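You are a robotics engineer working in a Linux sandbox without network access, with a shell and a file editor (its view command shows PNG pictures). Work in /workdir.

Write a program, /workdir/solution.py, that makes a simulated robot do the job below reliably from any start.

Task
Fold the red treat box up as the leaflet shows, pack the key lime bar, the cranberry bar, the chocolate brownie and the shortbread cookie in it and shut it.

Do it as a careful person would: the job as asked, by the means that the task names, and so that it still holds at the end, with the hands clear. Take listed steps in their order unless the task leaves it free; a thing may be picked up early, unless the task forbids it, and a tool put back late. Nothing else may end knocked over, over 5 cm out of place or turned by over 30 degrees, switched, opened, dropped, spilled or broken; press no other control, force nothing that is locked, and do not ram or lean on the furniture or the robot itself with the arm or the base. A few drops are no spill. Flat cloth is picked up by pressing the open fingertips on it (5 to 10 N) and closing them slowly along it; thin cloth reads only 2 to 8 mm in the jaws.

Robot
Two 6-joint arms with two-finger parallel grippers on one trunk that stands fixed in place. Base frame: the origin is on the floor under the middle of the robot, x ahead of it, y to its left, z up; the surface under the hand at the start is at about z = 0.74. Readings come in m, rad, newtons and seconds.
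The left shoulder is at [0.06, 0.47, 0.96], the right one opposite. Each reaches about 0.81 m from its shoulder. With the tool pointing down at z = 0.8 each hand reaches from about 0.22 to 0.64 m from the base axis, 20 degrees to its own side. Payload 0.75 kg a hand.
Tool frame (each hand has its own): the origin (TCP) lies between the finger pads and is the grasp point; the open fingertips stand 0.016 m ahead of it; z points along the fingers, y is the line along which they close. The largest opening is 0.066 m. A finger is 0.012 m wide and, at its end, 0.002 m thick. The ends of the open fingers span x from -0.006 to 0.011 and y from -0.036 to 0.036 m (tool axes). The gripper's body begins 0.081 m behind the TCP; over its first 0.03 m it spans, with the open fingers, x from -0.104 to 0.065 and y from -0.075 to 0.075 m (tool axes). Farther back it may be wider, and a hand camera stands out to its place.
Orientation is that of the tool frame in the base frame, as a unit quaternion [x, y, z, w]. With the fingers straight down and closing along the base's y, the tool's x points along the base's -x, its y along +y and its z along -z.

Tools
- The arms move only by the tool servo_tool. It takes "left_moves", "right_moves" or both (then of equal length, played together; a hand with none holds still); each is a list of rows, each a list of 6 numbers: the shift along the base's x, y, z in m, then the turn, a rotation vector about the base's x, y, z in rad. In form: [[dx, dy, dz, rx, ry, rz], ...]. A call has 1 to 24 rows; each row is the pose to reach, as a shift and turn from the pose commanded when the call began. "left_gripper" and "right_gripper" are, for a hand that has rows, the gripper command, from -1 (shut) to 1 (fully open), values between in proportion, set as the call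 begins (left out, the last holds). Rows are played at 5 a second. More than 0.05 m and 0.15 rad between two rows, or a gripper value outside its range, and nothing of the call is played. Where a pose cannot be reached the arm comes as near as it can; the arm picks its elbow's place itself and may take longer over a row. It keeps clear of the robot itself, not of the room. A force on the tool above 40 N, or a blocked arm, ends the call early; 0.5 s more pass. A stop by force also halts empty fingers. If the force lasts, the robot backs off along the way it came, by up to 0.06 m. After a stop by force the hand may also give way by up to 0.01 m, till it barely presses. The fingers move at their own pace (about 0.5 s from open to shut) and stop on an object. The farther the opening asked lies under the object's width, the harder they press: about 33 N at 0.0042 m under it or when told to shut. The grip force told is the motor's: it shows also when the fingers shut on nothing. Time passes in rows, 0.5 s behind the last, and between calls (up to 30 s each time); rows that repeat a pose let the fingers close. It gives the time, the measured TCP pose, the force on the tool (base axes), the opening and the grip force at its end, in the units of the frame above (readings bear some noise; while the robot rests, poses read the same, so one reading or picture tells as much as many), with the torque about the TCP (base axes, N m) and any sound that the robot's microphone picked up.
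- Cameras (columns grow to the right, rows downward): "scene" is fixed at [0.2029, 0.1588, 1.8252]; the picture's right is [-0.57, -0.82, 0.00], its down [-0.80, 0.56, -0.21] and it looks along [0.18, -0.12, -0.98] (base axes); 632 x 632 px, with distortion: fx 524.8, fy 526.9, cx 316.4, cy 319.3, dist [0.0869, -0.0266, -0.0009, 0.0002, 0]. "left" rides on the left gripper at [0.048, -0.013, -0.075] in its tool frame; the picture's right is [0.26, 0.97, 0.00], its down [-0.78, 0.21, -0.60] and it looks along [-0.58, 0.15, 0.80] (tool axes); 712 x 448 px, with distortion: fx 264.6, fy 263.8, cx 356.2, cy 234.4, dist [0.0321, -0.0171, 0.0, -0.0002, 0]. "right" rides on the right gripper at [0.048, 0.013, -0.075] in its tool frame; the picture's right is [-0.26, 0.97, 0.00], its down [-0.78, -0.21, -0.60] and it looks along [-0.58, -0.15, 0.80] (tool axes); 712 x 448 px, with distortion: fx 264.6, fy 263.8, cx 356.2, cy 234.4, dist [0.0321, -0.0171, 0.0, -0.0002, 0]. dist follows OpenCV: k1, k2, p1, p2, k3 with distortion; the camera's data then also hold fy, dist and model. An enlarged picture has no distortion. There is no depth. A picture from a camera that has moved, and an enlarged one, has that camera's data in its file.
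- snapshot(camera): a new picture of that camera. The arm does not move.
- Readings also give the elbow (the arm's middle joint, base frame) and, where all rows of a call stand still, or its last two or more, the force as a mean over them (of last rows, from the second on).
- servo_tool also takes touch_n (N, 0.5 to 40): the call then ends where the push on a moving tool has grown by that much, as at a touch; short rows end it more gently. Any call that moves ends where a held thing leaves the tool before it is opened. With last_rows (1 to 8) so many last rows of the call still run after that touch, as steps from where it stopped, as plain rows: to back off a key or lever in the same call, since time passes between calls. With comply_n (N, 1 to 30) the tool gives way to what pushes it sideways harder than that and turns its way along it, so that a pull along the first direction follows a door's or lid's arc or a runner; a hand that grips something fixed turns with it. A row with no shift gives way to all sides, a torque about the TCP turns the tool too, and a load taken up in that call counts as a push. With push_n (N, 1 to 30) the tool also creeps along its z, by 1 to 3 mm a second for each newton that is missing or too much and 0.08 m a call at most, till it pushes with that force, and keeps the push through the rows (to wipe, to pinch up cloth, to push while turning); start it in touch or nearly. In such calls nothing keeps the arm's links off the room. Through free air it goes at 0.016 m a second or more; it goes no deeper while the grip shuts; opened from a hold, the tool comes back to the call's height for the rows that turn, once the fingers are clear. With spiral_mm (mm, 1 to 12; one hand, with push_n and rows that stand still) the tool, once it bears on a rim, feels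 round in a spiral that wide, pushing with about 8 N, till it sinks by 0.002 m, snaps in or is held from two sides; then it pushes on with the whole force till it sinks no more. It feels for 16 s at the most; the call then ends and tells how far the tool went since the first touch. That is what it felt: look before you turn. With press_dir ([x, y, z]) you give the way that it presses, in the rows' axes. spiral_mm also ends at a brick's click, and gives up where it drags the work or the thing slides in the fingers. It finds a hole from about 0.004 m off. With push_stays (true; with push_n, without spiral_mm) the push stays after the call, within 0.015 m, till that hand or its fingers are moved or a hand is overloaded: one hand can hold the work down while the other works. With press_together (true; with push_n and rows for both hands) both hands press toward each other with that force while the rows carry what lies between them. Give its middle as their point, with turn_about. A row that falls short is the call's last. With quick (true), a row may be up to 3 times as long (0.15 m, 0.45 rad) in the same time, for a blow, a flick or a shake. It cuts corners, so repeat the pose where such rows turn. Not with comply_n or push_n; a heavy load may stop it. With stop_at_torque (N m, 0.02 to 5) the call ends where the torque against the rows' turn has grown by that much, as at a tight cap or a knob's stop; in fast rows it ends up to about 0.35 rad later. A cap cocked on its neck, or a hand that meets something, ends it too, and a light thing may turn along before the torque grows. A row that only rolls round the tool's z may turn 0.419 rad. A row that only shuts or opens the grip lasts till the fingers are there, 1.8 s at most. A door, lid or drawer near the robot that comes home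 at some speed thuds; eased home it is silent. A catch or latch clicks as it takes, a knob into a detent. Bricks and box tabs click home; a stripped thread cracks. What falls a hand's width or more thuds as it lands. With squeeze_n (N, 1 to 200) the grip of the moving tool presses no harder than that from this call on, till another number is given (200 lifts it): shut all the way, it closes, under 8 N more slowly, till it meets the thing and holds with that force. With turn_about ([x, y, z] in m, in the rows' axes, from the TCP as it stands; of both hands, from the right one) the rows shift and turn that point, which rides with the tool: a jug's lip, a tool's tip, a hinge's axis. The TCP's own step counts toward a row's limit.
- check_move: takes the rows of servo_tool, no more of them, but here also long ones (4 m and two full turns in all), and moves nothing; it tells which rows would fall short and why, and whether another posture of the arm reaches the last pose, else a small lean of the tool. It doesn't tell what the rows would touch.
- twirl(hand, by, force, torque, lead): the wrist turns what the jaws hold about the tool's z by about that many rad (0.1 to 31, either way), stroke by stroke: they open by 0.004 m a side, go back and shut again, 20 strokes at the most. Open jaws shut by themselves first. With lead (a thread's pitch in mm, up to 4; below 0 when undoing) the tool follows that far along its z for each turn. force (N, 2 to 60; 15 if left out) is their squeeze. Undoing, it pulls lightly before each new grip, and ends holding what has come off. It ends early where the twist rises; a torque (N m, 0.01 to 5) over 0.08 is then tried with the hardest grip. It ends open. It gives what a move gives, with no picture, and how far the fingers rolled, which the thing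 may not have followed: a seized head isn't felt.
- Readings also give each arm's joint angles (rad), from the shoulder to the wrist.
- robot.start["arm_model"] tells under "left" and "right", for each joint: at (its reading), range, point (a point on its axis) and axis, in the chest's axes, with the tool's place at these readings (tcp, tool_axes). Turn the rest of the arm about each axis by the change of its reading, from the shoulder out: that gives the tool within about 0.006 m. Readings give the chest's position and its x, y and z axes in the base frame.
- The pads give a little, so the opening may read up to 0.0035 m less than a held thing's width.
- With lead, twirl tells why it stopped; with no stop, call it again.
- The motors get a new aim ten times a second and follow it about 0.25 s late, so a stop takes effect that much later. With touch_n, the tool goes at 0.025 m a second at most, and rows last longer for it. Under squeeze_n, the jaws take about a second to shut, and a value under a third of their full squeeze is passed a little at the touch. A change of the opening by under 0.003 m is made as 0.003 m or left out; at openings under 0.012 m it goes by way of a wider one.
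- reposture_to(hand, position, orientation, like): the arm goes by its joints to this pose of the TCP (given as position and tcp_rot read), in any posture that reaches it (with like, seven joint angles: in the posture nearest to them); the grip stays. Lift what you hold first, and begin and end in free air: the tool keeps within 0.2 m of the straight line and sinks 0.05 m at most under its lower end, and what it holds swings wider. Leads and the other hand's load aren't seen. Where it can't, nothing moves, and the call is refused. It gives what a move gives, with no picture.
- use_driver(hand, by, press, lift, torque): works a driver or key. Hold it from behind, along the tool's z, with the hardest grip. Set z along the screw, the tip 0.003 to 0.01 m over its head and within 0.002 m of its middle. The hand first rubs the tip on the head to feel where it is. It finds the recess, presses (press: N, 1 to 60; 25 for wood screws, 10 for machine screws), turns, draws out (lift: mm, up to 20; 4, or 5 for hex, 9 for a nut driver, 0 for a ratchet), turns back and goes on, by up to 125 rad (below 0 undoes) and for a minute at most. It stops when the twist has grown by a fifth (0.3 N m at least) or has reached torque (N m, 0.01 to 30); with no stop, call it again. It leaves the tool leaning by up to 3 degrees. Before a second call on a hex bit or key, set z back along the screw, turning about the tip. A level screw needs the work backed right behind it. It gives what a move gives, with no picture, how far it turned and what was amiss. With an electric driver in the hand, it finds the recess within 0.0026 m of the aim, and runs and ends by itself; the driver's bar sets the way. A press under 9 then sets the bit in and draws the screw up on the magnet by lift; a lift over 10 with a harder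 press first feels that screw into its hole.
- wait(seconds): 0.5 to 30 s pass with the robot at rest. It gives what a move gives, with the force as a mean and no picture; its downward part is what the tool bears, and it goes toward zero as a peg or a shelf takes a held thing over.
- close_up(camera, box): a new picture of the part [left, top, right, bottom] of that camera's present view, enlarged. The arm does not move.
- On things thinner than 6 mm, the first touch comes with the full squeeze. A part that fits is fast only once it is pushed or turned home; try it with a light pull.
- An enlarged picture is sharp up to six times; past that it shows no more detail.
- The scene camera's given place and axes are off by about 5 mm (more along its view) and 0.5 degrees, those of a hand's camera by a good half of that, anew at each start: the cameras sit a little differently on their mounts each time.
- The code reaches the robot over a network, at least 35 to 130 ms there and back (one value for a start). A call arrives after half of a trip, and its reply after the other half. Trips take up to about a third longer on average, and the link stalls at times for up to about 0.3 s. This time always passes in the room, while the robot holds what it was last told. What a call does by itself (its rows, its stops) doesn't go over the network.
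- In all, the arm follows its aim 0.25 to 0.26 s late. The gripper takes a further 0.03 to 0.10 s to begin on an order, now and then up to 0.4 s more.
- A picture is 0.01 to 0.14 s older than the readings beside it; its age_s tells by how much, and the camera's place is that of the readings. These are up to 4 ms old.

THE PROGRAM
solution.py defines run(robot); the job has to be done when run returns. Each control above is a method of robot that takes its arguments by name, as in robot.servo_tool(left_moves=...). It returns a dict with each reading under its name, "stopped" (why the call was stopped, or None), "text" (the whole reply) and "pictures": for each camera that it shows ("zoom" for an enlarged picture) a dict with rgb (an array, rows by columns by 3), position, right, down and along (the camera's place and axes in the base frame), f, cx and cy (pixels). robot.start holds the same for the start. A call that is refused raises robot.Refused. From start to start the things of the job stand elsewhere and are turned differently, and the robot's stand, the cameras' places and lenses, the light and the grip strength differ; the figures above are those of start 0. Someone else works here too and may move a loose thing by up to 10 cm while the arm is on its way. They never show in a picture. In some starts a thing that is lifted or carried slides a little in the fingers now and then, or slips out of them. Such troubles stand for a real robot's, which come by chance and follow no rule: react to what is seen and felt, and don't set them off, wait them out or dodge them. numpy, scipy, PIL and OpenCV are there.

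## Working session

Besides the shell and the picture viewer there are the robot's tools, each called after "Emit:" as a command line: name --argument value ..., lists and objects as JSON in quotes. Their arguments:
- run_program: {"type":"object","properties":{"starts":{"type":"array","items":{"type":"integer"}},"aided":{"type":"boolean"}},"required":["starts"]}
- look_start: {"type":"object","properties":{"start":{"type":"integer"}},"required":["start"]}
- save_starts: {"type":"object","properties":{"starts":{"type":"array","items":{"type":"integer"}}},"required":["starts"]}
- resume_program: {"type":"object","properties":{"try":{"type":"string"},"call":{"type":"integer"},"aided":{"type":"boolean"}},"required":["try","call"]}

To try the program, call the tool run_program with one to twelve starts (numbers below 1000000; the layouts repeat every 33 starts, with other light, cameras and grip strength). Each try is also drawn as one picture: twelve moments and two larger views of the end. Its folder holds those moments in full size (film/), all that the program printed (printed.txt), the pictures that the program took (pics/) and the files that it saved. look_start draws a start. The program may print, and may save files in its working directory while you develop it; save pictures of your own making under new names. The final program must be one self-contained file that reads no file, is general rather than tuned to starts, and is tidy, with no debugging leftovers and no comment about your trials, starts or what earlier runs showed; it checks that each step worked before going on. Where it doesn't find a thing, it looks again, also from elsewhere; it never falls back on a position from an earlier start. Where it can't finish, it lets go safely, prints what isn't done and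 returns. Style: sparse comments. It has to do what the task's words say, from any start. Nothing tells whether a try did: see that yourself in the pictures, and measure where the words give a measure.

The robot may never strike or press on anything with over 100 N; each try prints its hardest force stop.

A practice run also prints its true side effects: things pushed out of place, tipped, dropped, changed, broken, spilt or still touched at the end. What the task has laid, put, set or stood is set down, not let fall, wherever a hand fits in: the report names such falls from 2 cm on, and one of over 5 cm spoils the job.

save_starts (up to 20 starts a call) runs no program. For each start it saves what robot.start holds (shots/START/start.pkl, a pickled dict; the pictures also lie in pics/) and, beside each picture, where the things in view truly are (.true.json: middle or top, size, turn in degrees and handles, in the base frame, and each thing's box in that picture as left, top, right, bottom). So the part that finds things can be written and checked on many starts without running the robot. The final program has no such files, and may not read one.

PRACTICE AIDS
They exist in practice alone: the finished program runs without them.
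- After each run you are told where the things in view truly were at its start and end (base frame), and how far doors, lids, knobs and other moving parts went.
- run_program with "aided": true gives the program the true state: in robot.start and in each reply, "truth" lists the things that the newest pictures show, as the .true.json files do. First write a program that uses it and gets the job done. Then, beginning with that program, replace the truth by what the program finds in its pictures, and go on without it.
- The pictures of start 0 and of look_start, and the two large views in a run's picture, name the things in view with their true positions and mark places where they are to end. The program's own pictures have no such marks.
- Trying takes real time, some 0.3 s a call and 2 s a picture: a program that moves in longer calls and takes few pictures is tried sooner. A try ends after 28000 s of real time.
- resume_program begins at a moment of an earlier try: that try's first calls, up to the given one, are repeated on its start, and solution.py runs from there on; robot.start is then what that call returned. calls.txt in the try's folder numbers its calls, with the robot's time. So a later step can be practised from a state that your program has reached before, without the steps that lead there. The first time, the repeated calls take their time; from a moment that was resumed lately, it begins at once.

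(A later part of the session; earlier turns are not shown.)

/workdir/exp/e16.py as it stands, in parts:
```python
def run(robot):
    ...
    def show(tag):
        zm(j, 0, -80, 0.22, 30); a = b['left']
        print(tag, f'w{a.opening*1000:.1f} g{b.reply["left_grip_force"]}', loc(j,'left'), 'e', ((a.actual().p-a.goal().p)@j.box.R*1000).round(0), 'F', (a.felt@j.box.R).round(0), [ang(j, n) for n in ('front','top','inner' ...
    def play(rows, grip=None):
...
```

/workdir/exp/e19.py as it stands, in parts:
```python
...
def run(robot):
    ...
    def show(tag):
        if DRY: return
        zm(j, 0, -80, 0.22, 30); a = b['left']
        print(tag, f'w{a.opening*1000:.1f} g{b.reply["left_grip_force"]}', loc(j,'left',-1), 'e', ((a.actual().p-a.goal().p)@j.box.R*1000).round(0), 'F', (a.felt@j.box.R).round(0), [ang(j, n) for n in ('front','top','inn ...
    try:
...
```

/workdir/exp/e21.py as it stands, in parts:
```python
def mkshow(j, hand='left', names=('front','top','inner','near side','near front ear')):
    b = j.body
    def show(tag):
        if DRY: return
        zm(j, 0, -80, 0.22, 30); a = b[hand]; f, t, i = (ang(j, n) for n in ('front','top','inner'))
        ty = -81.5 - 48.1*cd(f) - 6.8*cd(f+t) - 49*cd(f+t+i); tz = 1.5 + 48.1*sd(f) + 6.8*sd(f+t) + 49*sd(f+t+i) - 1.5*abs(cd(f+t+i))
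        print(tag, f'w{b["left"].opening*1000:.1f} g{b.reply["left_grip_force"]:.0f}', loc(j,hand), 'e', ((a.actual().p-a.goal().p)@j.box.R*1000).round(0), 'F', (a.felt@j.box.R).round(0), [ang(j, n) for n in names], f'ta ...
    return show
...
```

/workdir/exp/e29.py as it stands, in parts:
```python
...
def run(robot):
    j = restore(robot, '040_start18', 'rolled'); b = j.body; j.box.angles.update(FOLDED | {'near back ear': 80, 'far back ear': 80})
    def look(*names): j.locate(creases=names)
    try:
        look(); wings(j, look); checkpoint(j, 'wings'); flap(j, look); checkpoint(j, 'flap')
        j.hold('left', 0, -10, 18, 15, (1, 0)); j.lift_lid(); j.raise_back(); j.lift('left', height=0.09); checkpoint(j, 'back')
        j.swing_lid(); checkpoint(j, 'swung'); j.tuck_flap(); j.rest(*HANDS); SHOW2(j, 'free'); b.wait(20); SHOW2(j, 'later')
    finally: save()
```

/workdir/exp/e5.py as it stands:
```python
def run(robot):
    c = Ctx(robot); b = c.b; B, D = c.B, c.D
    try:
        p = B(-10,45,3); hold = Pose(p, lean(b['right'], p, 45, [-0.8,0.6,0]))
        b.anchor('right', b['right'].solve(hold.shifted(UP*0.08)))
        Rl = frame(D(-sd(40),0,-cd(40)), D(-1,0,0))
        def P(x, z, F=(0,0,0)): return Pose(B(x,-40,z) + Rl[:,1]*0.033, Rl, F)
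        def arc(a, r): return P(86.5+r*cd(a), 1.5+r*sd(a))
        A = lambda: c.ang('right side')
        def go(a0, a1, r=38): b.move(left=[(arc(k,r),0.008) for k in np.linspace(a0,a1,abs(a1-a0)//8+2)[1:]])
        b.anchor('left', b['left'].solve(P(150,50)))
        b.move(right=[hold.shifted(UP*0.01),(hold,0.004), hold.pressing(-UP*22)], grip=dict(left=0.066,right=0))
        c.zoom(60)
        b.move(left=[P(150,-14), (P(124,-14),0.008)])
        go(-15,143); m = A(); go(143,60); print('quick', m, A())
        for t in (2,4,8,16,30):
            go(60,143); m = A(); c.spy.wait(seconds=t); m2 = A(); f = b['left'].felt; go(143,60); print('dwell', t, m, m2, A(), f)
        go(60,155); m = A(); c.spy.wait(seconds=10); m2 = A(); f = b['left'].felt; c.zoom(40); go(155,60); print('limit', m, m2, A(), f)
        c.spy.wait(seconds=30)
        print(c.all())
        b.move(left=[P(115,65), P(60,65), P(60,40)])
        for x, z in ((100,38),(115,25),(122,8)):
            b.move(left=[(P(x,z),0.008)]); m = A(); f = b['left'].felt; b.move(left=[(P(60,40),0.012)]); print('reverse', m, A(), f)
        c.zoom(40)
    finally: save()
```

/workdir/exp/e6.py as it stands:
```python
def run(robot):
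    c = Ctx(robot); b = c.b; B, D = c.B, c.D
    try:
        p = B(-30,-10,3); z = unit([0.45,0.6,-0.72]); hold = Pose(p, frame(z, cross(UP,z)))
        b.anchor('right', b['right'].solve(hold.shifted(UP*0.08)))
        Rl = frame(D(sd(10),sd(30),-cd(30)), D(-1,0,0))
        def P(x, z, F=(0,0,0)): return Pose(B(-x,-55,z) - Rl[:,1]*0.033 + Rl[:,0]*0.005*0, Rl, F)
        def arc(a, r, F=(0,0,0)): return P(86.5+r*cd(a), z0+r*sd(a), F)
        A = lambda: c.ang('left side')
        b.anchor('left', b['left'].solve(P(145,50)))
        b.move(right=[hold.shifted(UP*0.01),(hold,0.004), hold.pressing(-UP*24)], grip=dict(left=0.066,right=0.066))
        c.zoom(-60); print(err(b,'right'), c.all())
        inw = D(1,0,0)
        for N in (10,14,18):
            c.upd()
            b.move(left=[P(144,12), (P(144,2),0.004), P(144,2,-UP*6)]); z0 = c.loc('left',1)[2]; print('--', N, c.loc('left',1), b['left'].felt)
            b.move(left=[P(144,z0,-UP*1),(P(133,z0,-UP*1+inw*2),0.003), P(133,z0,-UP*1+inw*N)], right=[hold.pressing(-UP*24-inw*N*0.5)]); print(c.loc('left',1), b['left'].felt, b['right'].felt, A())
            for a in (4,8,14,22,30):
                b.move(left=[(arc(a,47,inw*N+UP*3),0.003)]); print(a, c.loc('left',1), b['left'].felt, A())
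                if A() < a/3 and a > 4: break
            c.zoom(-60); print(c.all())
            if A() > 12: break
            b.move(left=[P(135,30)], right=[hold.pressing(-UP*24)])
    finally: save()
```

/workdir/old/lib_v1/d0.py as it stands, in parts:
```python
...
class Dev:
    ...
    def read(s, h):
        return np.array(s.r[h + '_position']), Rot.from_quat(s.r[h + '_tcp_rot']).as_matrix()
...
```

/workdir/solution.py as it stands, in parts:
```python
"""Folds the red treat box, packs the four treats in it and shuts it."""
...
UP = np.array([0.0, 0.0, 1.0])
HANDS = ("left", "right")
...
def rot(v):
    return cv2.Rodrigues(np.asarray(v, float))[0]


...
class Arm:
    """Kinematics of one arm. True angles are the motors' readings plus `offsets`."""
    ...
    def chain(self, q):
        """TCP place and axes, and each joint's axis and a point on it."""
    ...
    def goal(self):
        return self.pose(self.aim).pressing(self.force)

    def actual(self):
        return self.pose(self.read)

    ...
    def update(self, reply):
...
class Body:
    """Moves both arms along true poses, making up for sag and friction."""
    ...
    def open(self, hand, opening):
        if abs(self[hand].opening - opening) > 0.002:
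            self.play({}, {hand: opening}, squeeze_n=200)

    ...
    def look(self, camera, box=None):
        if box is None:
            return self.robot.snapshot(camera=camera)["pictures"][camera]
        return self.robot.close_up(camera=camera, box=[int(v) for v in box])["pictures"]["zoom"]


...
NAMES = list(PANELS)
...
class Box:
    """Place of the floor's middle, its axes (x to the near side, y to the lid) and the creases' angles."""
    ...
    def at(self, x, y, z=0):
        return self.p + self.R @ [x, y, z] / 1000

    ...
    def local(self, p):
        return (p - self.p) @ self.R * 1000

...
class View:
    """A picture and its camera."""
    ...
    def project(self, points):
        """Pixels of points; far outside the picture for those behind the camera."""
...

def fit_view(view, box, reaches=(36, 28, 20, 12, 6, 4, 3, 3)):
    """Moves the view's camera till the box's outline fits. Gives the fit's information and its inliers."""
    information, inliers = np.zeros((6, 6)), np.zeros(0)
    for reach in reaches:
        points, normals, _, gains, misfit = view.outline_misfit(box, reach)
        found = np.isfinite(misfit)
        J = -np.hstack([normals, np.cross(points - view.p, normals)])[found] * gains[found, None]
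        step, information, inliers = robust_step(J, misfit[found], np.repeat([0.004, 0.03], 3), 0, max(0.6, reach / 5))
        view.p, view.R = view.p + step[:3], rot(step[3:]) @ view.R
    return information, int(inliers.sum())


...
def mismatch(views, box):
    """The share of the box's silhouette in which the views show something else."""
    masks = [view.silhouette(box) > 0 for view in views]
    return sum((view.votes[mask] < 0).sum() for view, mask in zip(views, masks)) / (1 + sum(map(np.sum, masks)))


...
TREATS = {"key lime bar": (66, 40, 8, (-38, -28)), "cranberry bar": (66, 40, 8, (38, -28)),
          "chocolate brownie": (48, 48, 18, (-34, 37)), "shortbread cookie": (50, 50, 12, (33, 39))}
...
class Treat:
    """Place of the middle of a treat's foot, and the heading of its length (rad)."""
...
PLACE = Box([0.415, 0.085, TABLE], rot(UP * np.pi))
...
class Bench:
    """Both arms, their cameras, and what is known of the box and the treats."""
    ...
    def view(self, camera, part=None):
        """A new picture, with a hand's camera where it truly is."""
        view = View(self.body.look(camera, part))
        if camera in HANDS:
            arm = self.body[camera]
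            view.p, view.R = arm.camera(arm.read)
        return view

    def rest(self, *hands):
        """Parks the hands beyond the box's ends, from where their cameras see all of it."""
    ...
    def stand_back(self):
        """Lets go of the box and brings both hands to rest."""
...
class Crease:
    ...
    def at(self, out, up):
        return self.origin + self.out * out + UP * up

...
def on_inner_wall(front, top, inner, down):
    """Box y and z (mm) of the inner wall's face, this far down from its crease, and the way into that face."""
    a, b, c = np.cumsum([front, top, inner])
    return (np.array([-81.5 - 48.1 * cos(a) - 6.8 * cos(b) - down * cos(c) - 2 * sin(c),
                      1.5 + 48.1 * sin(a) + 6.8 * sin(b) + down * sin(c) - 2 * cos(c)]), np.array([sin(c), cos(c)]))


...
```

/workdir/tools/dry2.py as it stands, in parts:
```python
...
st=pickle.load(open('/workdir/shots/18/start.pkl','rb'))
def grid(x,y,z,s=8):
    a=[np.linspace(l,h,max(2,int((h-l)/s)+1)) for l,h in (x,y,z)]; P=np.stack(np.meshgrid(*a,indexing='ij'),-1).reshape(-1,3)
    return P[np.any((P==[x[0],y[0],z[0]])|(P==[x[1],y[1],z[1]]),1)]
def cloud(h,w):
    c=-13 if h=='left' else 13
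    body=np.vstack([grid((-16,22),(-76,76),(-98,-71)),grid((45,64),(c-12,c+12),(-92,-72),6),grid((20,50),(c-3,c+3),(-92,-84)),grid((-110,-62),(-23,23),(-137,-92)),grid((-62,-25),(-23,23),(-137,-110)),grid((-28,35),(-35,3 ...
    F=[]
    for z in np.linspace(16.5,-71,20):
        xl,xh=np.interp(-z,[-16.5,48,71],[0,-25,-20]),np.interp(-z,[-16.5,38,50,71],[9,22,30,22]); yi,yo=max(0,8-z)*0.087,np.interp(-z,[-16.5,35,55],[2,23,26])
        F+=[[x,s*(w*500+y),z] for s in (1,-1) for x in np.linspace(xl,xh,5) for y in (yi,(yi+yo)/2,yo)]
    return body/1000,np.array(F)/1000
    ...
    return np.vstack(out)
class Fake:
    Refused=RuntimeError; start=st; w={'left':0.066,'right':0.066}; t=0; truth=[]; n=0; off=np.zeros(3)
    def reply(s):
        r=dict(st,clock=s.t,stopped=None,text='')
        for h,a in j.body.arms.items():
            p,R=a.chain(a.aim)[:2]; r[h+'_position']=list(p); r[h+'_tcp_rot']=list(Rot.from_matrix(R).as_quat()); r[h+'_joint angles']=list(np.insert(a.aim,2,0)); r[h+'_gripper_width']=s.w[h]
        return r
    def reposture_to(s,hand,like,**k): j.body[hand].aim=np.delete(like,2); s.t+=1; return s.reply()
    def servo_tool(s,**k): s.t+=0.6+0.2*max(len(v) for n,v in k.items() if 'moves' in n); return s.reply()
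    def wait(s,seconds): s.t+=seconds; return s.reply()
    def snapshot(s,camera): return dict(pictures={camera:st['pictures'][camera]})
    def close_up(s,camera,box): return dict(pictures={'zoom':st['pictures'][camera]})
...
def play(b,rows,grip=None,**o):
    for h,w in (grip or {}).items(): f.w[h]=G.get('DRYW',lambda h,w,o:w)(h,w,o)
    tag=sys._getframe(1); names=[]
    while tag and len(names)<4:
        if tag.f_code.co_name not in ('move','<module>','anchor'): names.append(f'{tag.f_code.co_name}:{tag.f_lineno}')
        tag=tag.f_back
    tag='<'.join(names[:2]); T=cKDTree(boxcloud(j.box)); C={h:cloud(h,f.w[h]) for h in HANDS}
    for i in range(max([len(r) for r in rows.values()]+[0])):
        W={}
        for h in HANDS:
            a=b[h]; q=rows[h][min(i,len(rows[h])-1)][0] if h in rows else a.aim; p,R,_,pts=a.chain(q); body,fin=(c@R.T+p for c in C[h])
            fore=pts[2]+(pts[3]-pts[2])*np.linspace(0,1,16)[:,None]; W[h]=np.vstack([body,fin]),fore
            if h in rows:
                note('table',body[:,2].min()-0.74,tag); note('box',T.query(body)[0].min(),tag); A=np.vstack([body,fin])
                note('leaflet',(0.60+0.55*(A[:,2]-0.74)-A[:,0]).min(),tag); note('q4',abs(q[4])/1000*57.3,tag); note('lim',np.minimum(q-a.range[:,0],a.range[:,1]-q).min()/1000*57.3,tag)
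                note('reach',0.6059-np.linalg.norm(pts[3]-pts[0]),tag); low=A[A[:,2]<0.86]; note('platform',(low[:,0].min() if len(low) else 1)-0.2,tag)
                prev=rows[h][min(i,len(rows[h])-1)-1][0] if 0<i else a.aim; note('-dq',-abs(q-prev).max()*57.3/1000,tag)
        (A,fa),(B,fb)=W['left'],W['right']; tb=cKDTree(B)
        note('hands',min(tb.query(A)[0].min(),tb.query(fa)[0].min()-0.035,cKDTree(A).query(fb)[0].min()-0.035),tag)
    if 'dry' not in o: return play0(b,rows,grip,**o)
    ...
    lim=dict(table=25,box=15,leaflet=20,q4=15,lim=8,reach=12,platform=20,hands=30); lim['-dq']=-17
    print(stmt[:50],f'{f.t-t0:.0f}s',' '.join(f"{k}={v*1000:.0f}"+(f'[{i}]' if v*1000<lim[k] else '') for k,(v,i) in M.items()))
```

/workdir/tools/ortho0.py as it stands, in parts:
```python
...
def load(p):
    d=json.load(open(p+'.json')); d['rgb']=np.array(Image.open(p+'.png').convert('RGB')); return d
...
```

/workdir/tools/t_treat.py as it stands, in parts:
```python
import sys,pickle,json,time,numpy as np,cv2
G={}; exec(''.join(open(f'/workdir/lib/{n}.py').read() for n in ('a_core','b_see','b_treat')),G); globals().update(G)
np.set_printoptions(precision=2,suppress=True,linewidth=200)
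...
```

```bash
        self.body.wait(5)
E
cat > lib/e_pack.py <<'E'


# ---------------------------------------------------------------- handling the treats

BITE, SQUEEZE = 0.0045, 4
# The room that the hands need around the box while they fold it (mm).
ROOM = [(s * x, y) for x, y in ((60, -230), (170, -140), (170, 290), (60, 370)) for s in (1, -1)]
LOOKOUTS = [(0.24, 0.4, 0.98), (0.42, 0.38, 0.95), (0.3, 0.2, 1.0), (0.44, 0.22, 0.98)]
# The outermost corners of the hand, from its fingertips.
HAND = np.array([[-0.114, 0.023, -0.108], [-0.114, -0.023, -0.108], [0, 0.076, -0.087], [0, -0.076, -0.087],
                 [0.06, 0, -0.088]])


def heading(v):
    return np.arctan2(v[1], v[0])


def depth_in(hull, point):
    return cv2.pointPolygonTest(hull, (float(point[0]), float(point[1])), True)


class Packing(Bench):
    """Finding, moving and packing the treats."""

    def nearer_hand(self, p):
        return "left" if p[1] > -0.03 else "right"

    def search(self, names):
        """Finds these treats, from one lookout after another. Gives the pictures taken."""
        best, views = dict.fromkeys(names, (0.12, None)), []
        first = self.nearer_hand(self.treats[names[0]].p) if names[0] in self.treats else "left"
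        for pair in (LOOKOUTS[:2], LOOKOUTS[2:]):
            for hand in (first, OTHER[first]):
                for spot in pair:
                    if min(score for score, _ in best.values()) < 0.4:
                        p = np.array(spot) * [1, INWARD[hand], 1]
                        self.approach(hand, Pose(p, leaning(self.body[hand], p, 0)), 0, 0)
                        views.append(self.view(hand))
                        for name in names:
                            treat, score = find_treat(views[-1], name, self.box)
                            best[name] = max(best[name], (score, treat), key=lambda pair: pair[0])
                self.rest(hand)
        for name, (score, treat) in best.items():
            if treat is None:
                treat, score = find_treat(self.view("scene"), name, self.box)
                if score < 0.12:
                    raise Trouble(f"the {name} was not found")
            self.treats[name] = treat
        return views

    def grasp(self, treat, turn, lean, cant):
        """The pose that takes the treat across, turned and slanted along it and across it (degrees)."""
        along, across = rot(UP * (treat.yaw + np.radians(turn))).T[:2]
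        R = frame(along * np.tan(np.radians(lean)) + across * np.tan(np.radians(cant)) - UP, across)
        return touching(treat.p + UP * (BITE + 0.02 * abs(sin(cant)) - 0.002 * abs(sin(lean))) + R[:, 2] * [0.005, 0.005, 0], R)

    def headroom(self, points):
        """How high a carried treat has to be at these places, to clear the others and the box."""
        cloud = self.box.cloud()
        gaps = np.linalg.norm(points[:, None, :2] - cloud[:, :2], axis=2)
        return np.maximum((cloud[:, 2] + 0.014 - np.maximum(gaps - 0.055, 0) * 1.5).max(1), TABLE + 0.026)

    def route(self, treat, grasp, goal, turn):
        """The poses that carry a treat to this place, turning it by this much."""
        parts = np.linspace(0, 1, 3 + int(max(np.linalg.norm(goal - treat.p) / 0.025, abs(turn) / 0.11)))
        points = treat.p + np.outer(parts, goal - treat.p)
        points[:, 2] = self.headroom(points)
        turns = [rot(UP * turn * part) for part in np.append(parts, 1)]
        return [Pose(p + R @ (grasp.p - treat.p), R @ grasp.R) for p, R in zip([*points, goal], turns)]

    def plan(self, hand, treat, goal, way, leans, cants=(0,)):
        """The best way to take the treat and bring it to the goal with its length along way: the grasp's angles and
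        the turn. None if there is none."""
        arm, options = self.body[hand], []
        step = 30 if treat.round else 90 if treat.length == treat.width else 180
        for angles in product(range(0, 360, step), leans, cants):
            pose = self.grasp(treat, *angles)
            q, corners = arm.solve(pose), pose.p + HAND @ pose.R.T
            if q is not None and q[1] < arm.range[1, 1] - 0.08 and corners[:, 2].min() > TABLE + 0.03:
                ahead = (corners[:, 0] - 0.55 * (corners[:, 2] - TABLE)).max() - 0.58
                cost = abs(angles[1]) / 10 + abs(angles[2]) / 4 + max(ahead, 0) * 100 + abs(q[5]) * 0.4
                options.append((cost, angles, pose, q))
        for _, angles, pose, q in sorted(options, key=lambda option: option[0]):
            short = (heading(way) - treat.yaw - np.radians(angles[0]) + np.pi) % (2 * np.pi) - np.pi
            for turn in (short, short - np.copysign(2 * np.pi, short)):
                try:
                    rows = self.body.trace(hand, [pose.shifted(UP * 0.07), *self.route(treat, pose, goal, turn)], (q, pose.force))
                except Trouble:
                    continue
                if max(row[1] for row, _ in rows) < arm.range[1, 1] - 0.07:
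                    return angles, turn
        return None

    def move_treat(self, hand, name, goal, way, angles, turn):
        """Takes a treat as planned, once a close look shows it there, and sets it down at the goal."""
        arm, treat = self.body[hand], self.treats[name]
        grasp = self.grasp(treat, *angles)
        self.approach(hand, grasp, 0.066, 0.08)
        period = np.pi / 2 if treat.length == treat.width else np.pi
        for slack, height in ((0.03, 0.024), (0.008, 0)):
            seen, score = find_treat(self.view(hand), name, self.box, treat.p, z=treat.p[2])
            if score < 0.15:
                del self.treats[name]
                raise Trouble(f"the {name} is no longer there")
            twist = 0 if treat.round else (seen.yaw - treat.yaw + period / 2) % period - period / 2
            moved = np.linalg.norm(seen.p - treat.p) > slack or abs(twist) > slack * 20
            seen.yaw, turn = treat.yaw + twist, turn - twist
            treat = self.treats[name] = seen
            if moved:
                raise Trouble(f"the {name} has been moved")
            grasp = self.grasp(treat, *angles)
            self.body.move(**{hand: [(grasp.shifted(UP * 0.024), 0.02), (grasp.shifted(UP * height), 0.006)]})
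        poses = self.route(treat, grasp, goal, turn)
        rows = self.body.trace(hand, [(poses[0], 0.012), *poses[1:-1], (poses[-1].shifted(UP * 0.012), 0.015), (poses[-1], 0.004)])
        self.body.grip(hand, 0, SQUEEZE, 12)
        del self.treats[name]
        try:
            if not treat.width - 0.008 < arm.opening < treat.width + 0.007:
                raise Trouble(f"the {name} is not in the fingers")
            self.body.play({hand: rows})
        except Trouble:
            self.put_down(hand)
            raise
        self.treats[name] = Treat(name, goal, heading(way))
        self.body.open(hand, treat.width + 0.009)
        self.body.move(**{hand: [(poses[-1].shifted(UP * 0.024), 0.008),
                                 *[pose.shifted(UP * 0.02) for pose in poses[-2::-1] if pose.p[2] > TABLE + 0.045]]})

    def put_down(self, hand):
        """After a mishap: sets down what may still be in the fingers, and raises the hand over the box."""
        arm = self.body[hand]
        here = arm.actual()
        if arm.opening > 0.03:
            self.body.move(**{hand: [(Pose([*here.p[:2], TABLE + CARD + BITE], here.R), 0.008)]})
        self.body.open(hand, 0.06)
        self.body.move(**{hand: [Pose([*here.p[:2], max(here.p[2], self.box.cloud()[:, 2].max()) + 0.03], here.R)]})

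    def room(self):
        """The part of the table that the box and the hands will need."""
        between = Box((self.box.p + PLACE.p) / 2, rot(rotvec(PLACE.R @ self.box.R.T) / 2) @ self.box.R, self.box.angles)
        points = np.vstack([[PLACE.at(*corner) for corner in ROOM], *self.box.slabs(), *between.slabs()])
        return cv2.convexHull(points[:, :2].astype(np.float32))

    def free_spot(self, hand, name, room, views):
        """A place on bare table within the hand's easy reach, clear of the room and of the other treats."""
        xs, ys = np.arange(0.26, 0.7, 0.005), np.arange(-0.54, 0.6, 0.005)
        bare = np.zeros((len(xs), len(ys)), bool)
        for view in views:
            colours, seen = top_view(view, TABLE, xs, ys)
            share = shares(colours, wood_colour(view))
            bare |= seen & (share["wood"] + share["card"] + share[name] > 0.5)
        edge = cv2.distanceTransform(cv2.medianBlur(bare.astype(np.uint8), 5), cv2.DIST_L2, 3) * 0.005
        others = [treat.p for treat in self.treats.values() if treat.name != name]
        spots = []
        for i, j in np.argwhere(edge[::2, ::2] > 0.02) * 2:
            p = np.array([xs[i], ys[j], TABLE])
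            if 0.32 < p[0] < 0.6 and 0.26 < np.linalg.norm((p - self.body[hand].shoulder)[:2]) < 0.55:
                clear = min(edge[i, j] - 0.04, -depth_in(room, p) - 0.036, *(np.linalg.norm(p - q) - 0.08 for q in others))
                spots.append((min(clear, 0.012) - 0.03 * np.linalg.norm(p - self.treats[name].p), p))
        if not spots:
            raise Trouble(f"there is no free place for the {name}")
        return max(spots, key=lambda spot: spot[0])[1]

    def park(self, name, room):
        """Moves a treat to a free place from where it is easily taken."""
        views = self.search([name])
        treat = self.treats[name]
        hand = self.nearer_hand(treat.p)
        goal = self.free_spot(hand, name, room, views + [self.view("scene")])
        way = goal - self.body[hand].shoulder
        plan = self.plan(hand, treat, goal, way, (0, 10, 20, 30, 40, 45), (0, 10, -10))
        if plan is None:
            raise Trouble(f"the {name} is out of reach")
        self.move_treat(hand, name, goal, way, *plan)

    def stow(self, name):
        """Puts a treat in its place in the box; one that lies awkwardly is first brought nearer."""
        if name not in self.treats:
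            self.search([name])
        treat = self.treats[name]
        hand = self.nearer_hand(treat.p)
        goal, way = self.box.at(*TREATS[name][3], CARD * 1000), self.box.way(0, INWARD[hand])
        plan = self.plan(hand, treat, goal, way, (0, 8, 15, 22))
        if plan is None:
            corners = np.vstack(self.box.slabs())[:, :2].astype(np.float32)
            self.park(name, cv2.convexHull(np.vstack([corners + [[0, 0.03]], corners]).astype(np.float32)))
        else:
            self.move_treat(hand, name, goal, way, *plan)

    def inside(self, name):
        """Whether a treat is known to lie within the box's walls."""
        return name in self.treats and bool(np.all(abs(self.box.local(self.treats[name].p)[:2]) < [72, 66]))
E
cat > lib/f_job.py <<'E'


# ---------------------------------------------------------------- the job

class Job(Folding, Packing):
    """The steps of the job, each repeated till it is seen or felt to have worked."""

    def get_ready(self):
        for _ in range(3):
            self.survey()
            if all(self.calibrate(hand) for hand in HANDS):
                break
        else:
            raise Trouble("the arms could not be calibrated")
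        self.stand_back()
        self.locate()
        self.search(list(TREATS))
        self.make_room()

    def make_room(self):
        """Moves the treats out of the way, and the box to where both hands can work on it."""
        def in_the_way(name):
            room = self.room()
            return name not in self.treats or any(depth_in(room, point) > 0 for point in self.treats[name].outline())

        def placed(shift, turn):
            return np.linalg.norm(self.box.p - PLACE.p) < shift and abs(self.box.yaw - PLACE.yaw) < turn

        for name in TREATS:
            if in_the_way(name) and not self.inside(name):
                self.attempt(f"move the {name} aside", lambda _: self.park(name, self.room()),
                             lambda: not in_the_way(name), 5)
        if not placed(0.012, 0.05):
            self.attempt("slide the box into place", lambda _: self.drag_box(),
                         lambda: self.locate() or placed(0.015, 0.07))

    def step(self, what, action, done, tries=4):
        """A step on the box, which is brought back first if it has been shifted far."""
        def act(count):
            if np.linalg.norm(self.box.p - PLACE.p) > 0.035 or abs(self.box.yaw - PLACE.yaw) > 0.17:
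                self.make_room()
            action(count)

        self.attempt(what, act, lambda: self.locate() or done(), tries)

    def prise_up(self, name, hand, along, axes, span, tilt, width=None):
        def action(count):
            held = self.prise(hand, Crease(self.box, name, along, width), self.tool(*axes), span, tilt, 22 + min(count * 1.5, 3))
            self.box.angles[name] = PRISED * held

        self.box.angles[name] = 0
        self.step(f"prise up the {name}", action, lambda: self.box.angles[name], 5)

    def fold_flaps(self, *names):
        def prise(name, flap):
            self.prise_up(name, flap.hand, flap.prise_at, (*flap.prise_lean, flap.camera), flap.span, 24)

        def fold(name, flap):
            if self.box.angles[name] < PRISED:
                prise(name, flap)
            self.pin(OTHER[flap.hand], flap.pin_at)
            self.overfold(flap.hand, Crease(self.box, name, flap.fold_at), self.tool(*flap.fold_lean, flap.camera), flap.over)
            self.box.angles |= {name: flap.stays} | {ear: -30 for ear in NAMES if PANELS[ear][0] == name}

        for name in names:
            prise(name, FLAPS[name])
        for name in names:
            self.step(f"fold the {name} up", lambda _: fold(name, FLAPS[name]),
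                      lambda: self.stands(name, FLAPS[name].stays, 20))

    def fold_sides(self):
        self.fold_flaps("far side", "near side")

    def fold_ears(self):
        for hand, end, pin_at, over, stays in (("left", -1, 50, 138, 81), ("right", 1, -108, 158, 93)):
            ears = {f"{SIDES[side]} {'front' if end < 0 else 'back'} ear": side for side in (-1, 1)}

            def action(_):
                self.pin(OTHER[hand], pin_at)
                for name, side in ears.items():
                    if self.box.angles[name] < stays:
                        self.fold_ear(hand, side, end, self.box.angles[name] - 5, over)
                        self.box.angles[name] = stays

            self.step("fold the ears in", action, lambda: all([self.stands(name, stays, 45, -45) for name in ears]))

    def fold_front(self):
        def stand_up(count):
            if count or not self.box.angles["inner"]:
                self.prise_up("inner", "left", 0, (8, 0, (1, 0)), 0.048, 30, 0.0449)
            self.pin("right", 62, 42)
            self.raise_front()
            self.box.angles |= {"front": 45, "top": 44, "inner": 26}

        def lock(_):
            self.pin("right", 62, 42)
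            self.roll_front()
            self.seat_tabs()
            if self.body.clicks:
                self.box.angles |= {name: 90 for name in NAMES if "front" in name} | {"top": 82, "inner": 98}

        self.step("stand the front wall up", stand_up, lambda: self.stands("front", 45, 22))
        self.body.clicks = 0
        self.step("lock the front wall's tabs", lock, lambda: self.body.clicks and self.stands("front", 90, 15))

    def fold_lid(self):
        self.fold_flaps("far wing", "near wing")
        self.fold_flaps("flap")

    def fold_back(self):
        def action(_):
            self.pin_front(18)
            if self.box.angles["back"] < 20:
                self.lift_lid()
                self.box.angles["back"] = 28
            self.raise_back()
            self.box.angles["back"] = 48

        self.step("stand the back wall up", action, lambda: self.stands("back", 48, 9))

    def pack(self):
        for name in TREATS:
            self.attempt(f"pack the {name}", lambda _: self.stow(name), lambda: self.locate() or self.inside(name), 7)

    def shut(self):
        def action(_):
            self.swing_lid()
            self.tuck_flap()
            self.box.angles |= {"back": 90, "lid": 90, "flap": 90}

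        self.step("shut the lid", action, lambda: self.stands("lid", 90, 7))


def run(robot):
    job = Job(robot)
    steps = [("make ready", job.get_ready), ("fold the sides", job.fold_sides), ("fold the ears", job.fold_ears),
             ("fold the front wall", job.fold_front), ("fold the lid's wings and flap", job.fold_lid),
             ("fold the back wall", job.fold_back), ("pack the treats", job.pack), ("shut the box", job.shut)]
    for i, (_, step) in enumerate(steps):
        try:
            step()
        except Trouble as trouble:
            job.stand_back()
            print(f"Stopped: {trouble}. Not done: {', '.join(what for what, _ in steps[i:])}.")
            return
    print("The box is folded, packed and shut.")
E
python3 - <<'E'
p='/workdir/lib/a_core.py'; s=open(p).read()
s=s.replace('import cv2\n','from collections import namedtuple\nfrom itertools import product\n\nimport cv2\n',1); open(p,'w').write(s)
p='/workdir/lib/b_treat.py'; s=open(p).read()
s=s.replace('(66, 40, 8, (-38, -31))','(66, 40, 8, (-38, -28))').replace('(66, 40, 8, (38, -31))','(66, 40, 8, (38, -28))').replace('(-34, 33)','(-34, 37)').replace('(33, 36)','(33, 39)')
s=s.replace('def match_treat(view, name, low, high, z, cell, yaws):','def match_treat(view, name, box, low, high, z, cell, yaws):')
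s=s.replace('''    share, probe = shares(colours, wood_colour(view)), Treat(name, np.zeros(3))
''','''    share, probe = shares(colours, wood_colour(view)), Treat(name, np.zeros(3))
    # Red away from the box is not card.
    pixels = view.project(np.stack(np.broadcast_arrays(xs[:, None], ys[None, :], z + TALL), -1)).astype(np.float32)
    stray = share["card"] * (cv2.remap(cv2.dilate(view.silhouette(box), np.ones((7, 7))), pixels, None, cv2.INTER_NEAREST) == 0)
    share["card"], share["cranberry bar"] = share["card"] - stray, share["cranberry bar"] + stray
''')
s=s.replace('def find_treat(view, name, near=None,','def find_treat(view, name, box, near=None,').replace('match_treat(view, name, low','match_treat(view, name, box, low').replace('match_treat(view, name, treat.p','match_treat(view, name, box, treat.p')
open(p,'w').write(s)
E
cat > mk <<'E'
#!/bin/bash
# ./mk            final build;  ./mk exp/X.py   build with dev hooks
F="lib/a_core.py lib/b_see.py lib/b_treat.py lib/c_bench.py lib/d_fold.py lib/e_pack.py lib/f_job.py"
if [ $# = 0 ]; then cat $F > solution.py; else cat $F lib/dev.py "$@" > solution.py; fi
python3 -m pyflakes solution.py 2>/dev/null | head; python3 -m py_compile solution.py
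E
./mk; wc solution.py
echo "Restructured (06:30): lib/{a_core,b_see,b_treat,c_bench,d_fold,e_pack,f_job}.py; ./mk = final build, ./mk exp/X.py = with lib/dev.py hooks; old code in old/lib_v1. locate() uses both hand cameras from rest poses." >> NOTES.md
```

```text
 1513  9331 76272 solution.py
```

```bash
cd /workdir && cat > lib/dev.py <<'E'


# ---- dev only
import pickle, sys, os, time, traceback
np.set_printoptions(precision=4, suppress=True, linewidth=200)
LOG = []; VIEWS = []; J = []
TRUE = {'near side':'right side','far side':'left side','near front ear':'right front ear','far front ear':'left front ear','near back ear':'right back ear','far back ear':'left back ear','front':'front wall','top':'wall top','inner':'inner wall','back':'back wall','lid':'lid','flap':'lid flap','near wing':'right lid wing','far wing':'left lid wing'}
def sh(n): return ''.join(w[0] for w in n.split()) if ' ' in n else n
def out(*a):
    with open('dev.txt', 'a') as f: print(*a, file=f)
_print = print
def print(*a): _print(*a); out('   !!', *a)
class Spy:
    def __init__(s, robot):
        s.robot = robot; s.start = robot.start; s.Refused = robot.Refused; s.n = 0; s.off = np.zeros(3); s.dyaw = 0; s.truth = {}; s.clock = robot.start.get('clock', 0); s.note(robot.start)
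    def note(s, r):
        s.clock = r.get('clock', s.clock)
        for t in r.get('truth') or []: s.truth[t['name']] = dict(t, n=s.n)
    def __getattr__(s, name):
        def call(**kw):
            try: r = getattr(s.robot, name)(**kw)
            except s.Refused as e: out('   refused', name, str(e)[:150]); raise
            s.n += 1; s.note(r)
            if r.get('heard') or r.get('stopped'): out(f'   c{s.n} t{s.clock:.0f}', r.get('heard') or '', r.get('stopped') or '')
            LOG.append((name, kw, {k: v for k, v in r.items() if k != 'pictures'})); return r
        return call
def save(): pickle.dump(LOG, open('log.pkl', 'wb')); pickle.dump(VIEWS, open('views.pkl', 'wb'))
def pack_(v):
    if isinstance(v, Box): return ('Box', v.p, v.R, dict(v.angles))
    if isinstance(v, Treat): return ('Treat', v.name, v.p, v.yaw)
    return v
def checkpoint(j, name):
    spy = j.body.robot
    pickle.dump(dict(box=pack_(j.box), treats=[pack_(t) for t in j.treats.values()], arms={h: a.__dict__ for h, a in j.body.arms.items()}, n=spy.n, off=spy.off, dyaw=spy.dyaw, clicks=j.body.clicks), open(f'ck_{name}.pkl', 'wb')); out(f'[ck {name}: call {spy.n}]')
def restore(robot, run, name):
    d = pickle.load(open(f'/workdir/runs/{run}/ck_{name}.pkl', 'rb')); spy = Spy(robot); spy.n, spy.off, spy.dyaw = d['n'], d['off'], d['dyaw']
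    j = Job.__new__(Job); j.box = Box(*d['box'][1:]); j.treats = {t[1]: Treat(*t[1:]) for t in d['treats']}; j.views = []
    j.body = b = Body.__new__(Body); b.robot = spy; b.arms = {}; b.reply = robot.start; b.clicks = d['clicks']
    for h, v in d['arms'].items(): a = b.arms[h] = Arm.__new__(Arm); a.__dict__.update(v)
    J[:] = [j]; return j
def ang(j, n, age=2):
    spy = j.body.robot; t = spy.truth.get('red treat box ' + TRUE[n]); return t['now'] if t and t['n'] > spy.n - age else np.nan
def tr(j, age=2):
    spy = j.body.robot; o = ' '.join(f"{sh(n)}={ang(j,n,age):.0f}" for n in TRUE if abs(ang(j,n,age)) > 1.5); t = spy.truth.get('red treat box')
    if t and t['n'] > spy.n - age:
        e = j.box.local(np.array(t['centre']) + spy.off); o += f" err({e[0]:.0f},{e[1]:.0f},{(t['yaw'] + spy.dyaw - np.degrees(j.box.yaw) + 180) % 360 - 180:.1f})" + (f" tilt{t['tilt']}" if t['tilt'] else '')
    return o
def loc(j, h, f=0): a = j.body[h].actual(); return j.box.local(a.p + f*a.R[:,1]*j.body[h].opening/2).round(0)
def zm(j, x=0, y=0, size=0.33, z=0):
    sc = J[1] if len(J) > 1 else J.append(View(j.body.look('scene'))) or J[1]
    P = j.box.at(x, y, z); c = sc.project(P); w = sc.picture['f'] * size / 2 / np.linalg.norm(P - sc.p)
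    return j.view('scene', np.clip([c[0]-w, c[1]-w, c[0]+w, c[1]+w], 0, 631))
def say(j, tag, h, look=True):
    a = j.body[h]
    if look: zm(j, 0, 40, 0.45, 30)
    out('    ', tag, f'w{a.opening*1000:.1f}', loc(j,h), 'e', ((a.actual().p-a.goal().p)@j.box.R*1000).round(0), 'F', (a.felt@j.box.R).round(0), tr(j, 1))
def hook_(cls, name, after):
    f = getattr(cls, name)
    def g(s, *a, **k): r = f(s, *a, **k); after(s, r, *a, **k); return r
    setattr(cls, name, g)
def stamp(j): return f'c{j.body.robot.n} t{j.body.robot.clock:.0f}'
def _view(j, v, camera, part=None):
    spy = j.body.robot; VIEWS.append(dict(n=spy.n, camera=camera, p=v.p.copy(), R=v.R.copy(), lens={k: x for k, x in v.picture.items() if k != 'rgb'}, box=pack_(j.box), who=sys._getframe(2).f_code.co_name, truth={k: t for k, t in spy.truth.items() if t['n'] >= spy.n}, off=spy.off))
def _locate(j, r):
    spy = j.body.robot; t = spy.truth.get('red treat box')
    if t and not spy.off.any(): spy.off = j.box.p - t['centre']; spy.dyaw = np.degrees(j.box.yaw) - t['yaw']; out('  offset', spy.off)
    d = PLACE.local(j.box.p); out('  ', stamp(j), f'box({d[0]:.0f},{d[1]:.0f},{np.degrees(j.box.yaw)-180:.1f}) mm{mismatch(j.views, j.box):.3f}', tr(j))
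hook_(Bench, 'view', _view); hook_(Bench, 'locate', _locate)
hook_(Bench, 'survey', lambda j, r: out(stamp(j), 'survey', j.box.p, np.degrees(j.box.yaw).round(1)))
hook_(Bench, 'calibrate', lambda j, r, h: out(stamp(j), 'calibrate', h, r, CAL[0].round(1), np.degrees(j.body[h].offsets).round(1), (j.body[h].shift * 1000).round(0)))
CAL = [np.zeros(0)]; hook_(Arm, 'calibrate', lambda a, r, s: CAL.__setitem__(0, r))
_gauge = gauge
def gauge(views, box, name, low, high):
    r = _gauge(views, box, name, low, high); out('    gauge', sh(name), r); return r
_find = find_treat
def find_treat(view, name, box, *a, **k):
    t, s = _find(view, name, box, *a, **k); spy = J[0].body.robot; T = spy.truth.get(name); per = 90 if 'brow' in name else 180
    e = f" err{((t.p - T['centre'] - spy.off)[:2] * 1000).round(0)} {0 if t.round else (np.degrees(t.yaw) - T['yaw'] + per/2) % per - per/2:.0f}" if T and T['n'] >= spy.n else ''
    if s > 0.1 or e or a: out(f'    c{spy.n} see', name[:3], f'{s:.2f}', t.p[:2].round(3), e)
    return t, s
hook_(Folding, 'prise', lambda j, r, h, c, *a: out('    prise', c.name, r))
hook_(Packing, 'plan', lambda j, r, h, t, goal, *a: out('    plan', h, t.name[:3], t.p[:2].round(3), '->', goal[:2].round(3), r and (r[0], round(np.degrees(r[1])))))
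hook_(Body, 'grip', lambda b, r, h, o, f, *a: out(f'    c{b.robot.n} grip w{b[h].opening*1000:.1f} g{b.reply[h + "_grip_force"]}'))
_attempt = Bench.attempt; NCK = [0]
def attempt(j, what, *a, **k):
    checkpoint(j, str(j.body.robot.n)); out(stamp(j), what.upper()); _attempt(j, what, *a, **k)
Bench.attempt = attempt
_stand = Bench.stand_back
STAGES = ('get_ready', 'fold_sides', 'fold_ears', 'fold_front', 'fold_lid', 'fold_back', 'pack', 'shut')
def stages(j, first='get_ready', last='shut'):
    try:
        for s in STAGES[STAGES.index(first):STAGES.index(last) + 1]:
            if s != first: checkpoint(j, s)
            getattr(j, s)()
        _print('DONE', last, stamp(j))
    except Trouble as e: print('STOPPED', s, e); j.stand_back()
    except Exception: print(traceback.format_exc()[-600:])
    finally: save()
def fresh(robot):
    j = Job(Spy(robot)); J[:] = [j]; return j
E
cat > exp/full.py <<'E'
def run(robot): stages(fresh(robot))
E
cat > tools/dry3.py <<'E'
# kinematic clearance check with faked vision: dry3.py START [stage ...]
import sys,pickle,os,json,glob,numpy as np
from scipy.spatial import cKDTree
from scipy.spatial.transform import Rotation as Rot
G={}; exec(compile(''.join(open(f'/workdir/lib/{n}.py').read() for n in ('a_core','b_see','b_treat','c_bench','d_fold','e_pack','f_job')),'solution.py','exec'),G); globals().update({k:v for k,v in G.items() if not k.startswith('__')})
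S=int(sys.argv[1]); st=pickle.load(open(f'/workdir/shots/{S}/start.pkl','rb')); T={}
for fn in glob.glob(f'/workdir/shots/{S}/pics/000_*.true.json'):
    d=json.load(open(fn)); T.update({t['name']:t for t in (d['things'] if isinstance(d,dict) else d)})
src=open('/workdir/tools/dry2.py').read(); exec(src[src.index('def grid'):src.index('class Fake')])
class Fake:
    Refused=RuntimeError; start=st; w={'left':0.066,'right':0.066}; t=0
    def reply(s):
        r=dict(st,clock=s.t,stopped=None,text='',heard='click click')
        for h,a in j.body.arms.items():
            p,R=a.chain(a.aim)[:2]; r[h+'_position']=list(p); r[h+'_tcp_rot']=list(Rot.from_matrix(R).as_quat()); r[h+'_joint angles']=list(np.insert(a.aim,2,0)); r[h+'_gripper_width']=s.w[h]
        return r
    def reposture_to(s,hand,like,**k): j.body[hand].aim=np.delete(like,2); s.t+=2.5; return s.reply()
    def servo_tool(s,**k): s.t+=0.6+0.2*max(len(v) for n,v in k.items() if 'moves' in n); return s.reply()
    def wait(s,seconds): s.t+=seconds; return s.reply()
f=Fake(); j=Job(f); t=T['red treat box']; j.box=Box([*t['centre'][:2],0.74],rot(UP*np.radians(t['yaw'])))
W={n:Treat(n,[*T[n]['centre'][:2],0.74],np.radians(T[n]['yaw'])) for n in TREATS}; SC=View(st['pictures']['scene']); CUR=[None]
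Bench.view=lambda s,*a:SC; Bench.locate=lambda s:None; Bench.survey=lambda s:s.rest('right','left')
def stands(s,n,a,*k): s.box.angles[n]=a; return True
Bench.stands=stands; G['fit_view']=lambda *a:(None,0); cal=Bench.calibrate; Bench.calibrate=lambda s,h:cal(s,h) or True
def ft(v,n,*a,**k): CUR[0]=n; return Treat(n,W[n].p,W[n].yaw),0.9
G['find_treat']=ft; mt=Packing.move_treat
def move_treat(s,h,n,goal,way,angles,turn):
    print('   move',h,n[:3],W[n].p[:2].round(3),goal[:2].round(3),angles,round(np.degrees(turn))); mt(s,h,n,goal,way,angles,turn); W[n]=s.treats[n]
Packing.move_treat=move_treat
M={}; play0=Body.play
def note(k,v,info=''):
    if k not in M or v<M[k][0]: M[k]=(v,info)
def play(b,rows,grip=None,**o):
    for h,w in (grip or {}).items(): f.w[h]=W[CUR[0]].width if o.get('squeeze_n')==SQUEEZE else w+0.007 if 11<o.get('squeeze_n',0)<15 else w
    tag=sys._getframe(1); names=[]
    while tag and len(names)<4:
        if tag.f_code.co_name not in ('move','<module>','anchor','travel'): names.append(f'{tag.f_code.co_name}')
        tag=tag.f_back
    tag='<'.join(names[:2]); T=cKDTree(j.box.cloud()); C={h:cloud(h,f.w[h]) for h in HANDS}
    for i in range(0,max([len(r) for r in rows.values()]+[0]),2):
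        V={}
        for h in HANDS:
            a=b[h]; q=rows[h][min(i,len(rows[h])-1)][0] if h in rows else a.aim; p,R,_,pts=a.chain(q); body,fin=(c@R.T+p for c in C[h])
            fore=pts[2]+(pts[3]-pts[2])*np.linspace(0,1,16)[:,None]; V[h]=np.vstack([body,fin]),fore
            if h in rows:
                note('table',body[:,2].min()-0.74,tag); note('box',min(T.query(body)[0].min(),T.query(fore)[0].min()-0.035),tag); A=np.vstack([body,fin])
                if 'dry' in o: note('fingers',T.query(fin)[0].min(),tag)
                note('leaflet',(0.60+0.55*(A[:,2]-0.74)-A[:,0]).min(),tag); note('lim',np.minimum(q-a.range[:,0],a.range[:,1]-q).min()/1000*57.3,tag)
                note('shelf',0.56-A[:,1].max(),tag); low=A[A[:,2]<0.86]; note('platform',(low[:,0].min() if len(low) else 1)-0.2,tag)
                if 'dry' not in o: note('q4',abs(q[4])/1000*57.3,tag); prev=rows[h][min(i,len(rows[h])-1)-1][0] if 0<i else a.aim; note('-dq',-abs(q-prev).max()*57.3/1000,tag)
        (A,fa),(B,fb)=V['left'],V['right']; tb=cKDTree(B)
        note('hands',min(tb.query(A)[0].min(),tb.query(fa)[0].min()-0.035,cKDTree(A).query(fb)[0].min()-0.035),tag)
    if 'dry' not in o: return play0(b,rows,grip,**o)
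anchor0=Body.anchor
def anchor(b,h,q):
    a=b[h]; play(b,{h:[(a.aim+(q-a.aim)*t,np.zeros(3)) for t in np.linspace(0,1,20)[1:]]},dry=True); anchor0(b,h,q)
Body.anchor=anchor; Body.play=play
lim=dict(table=25,box=15,leaflet=15,q4=15,lim=8,platform=20,hands=30,fingers=12,shelf=15); lim['-dq']=-17
for s in sys.argv[2:] or ('get_ready','fold_sides','fold_ears','fold_front','fold_lid','fold_back','pack','shut'):
    M.clear(); t0=f.t
    if s=='fold': j.box.angles|={n:90 for n in NAMES if n!='floor'}|dict(back=48,lid=0,flap=66); continue
    try: getattr(j,s)()
    except Trouble as e: print('TROUBLE',e)
    print(S,s,f'{f.t-t0:.0f}s',' '.join(f"{k}={v*1000:.0f}[{i}]" for k,(v,i) in M.items() if v*1000<lim[k]))
E
time python3 tools/dry3.py 8
```

```text
   move left cra [0.451 0.309] [0.48 0.38] (180, 0, 0) 51
   move left cho [0.335 0.28 ] [0.55 0.32] (0, 0, 0) 9
8 get_ready 150s leaflet=-4[move_treat<move_treat] q4=14[press<drag_box]
8 fold_sides 113s lim=5[press<prise] platform=6[hook<overfold] hands=29[overfold<fold]
8 fold_ears 102s platform=15[fold_ear<action]
8 fold_front 88s hands=30[lift<seat_tabs]
8 fold_lid 170s platform=18[hook<overfold]
8 fold_back 48s fingers=1[approach<push_back_up]
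   move left key [0.386 0.405] [0.453 0.113] (180, 0, 0) -48
   move left cra [0.48 0.38] [0.377 0.113] (0, 0, 0) -78
   move left cho [0.55 0.32] [0.449 0.048] (90, 0, 0) -163
   move right sho [ 0.382 -0.364] [0.382 0.046] (330, 8, 0) 61
8 pack 97s lim=6[move_treat<move_treat]
8 shut 45s box=0[tuck_flap<action]
real	0m17.375s
user	0m17.224s
sys	0m0.156s
```

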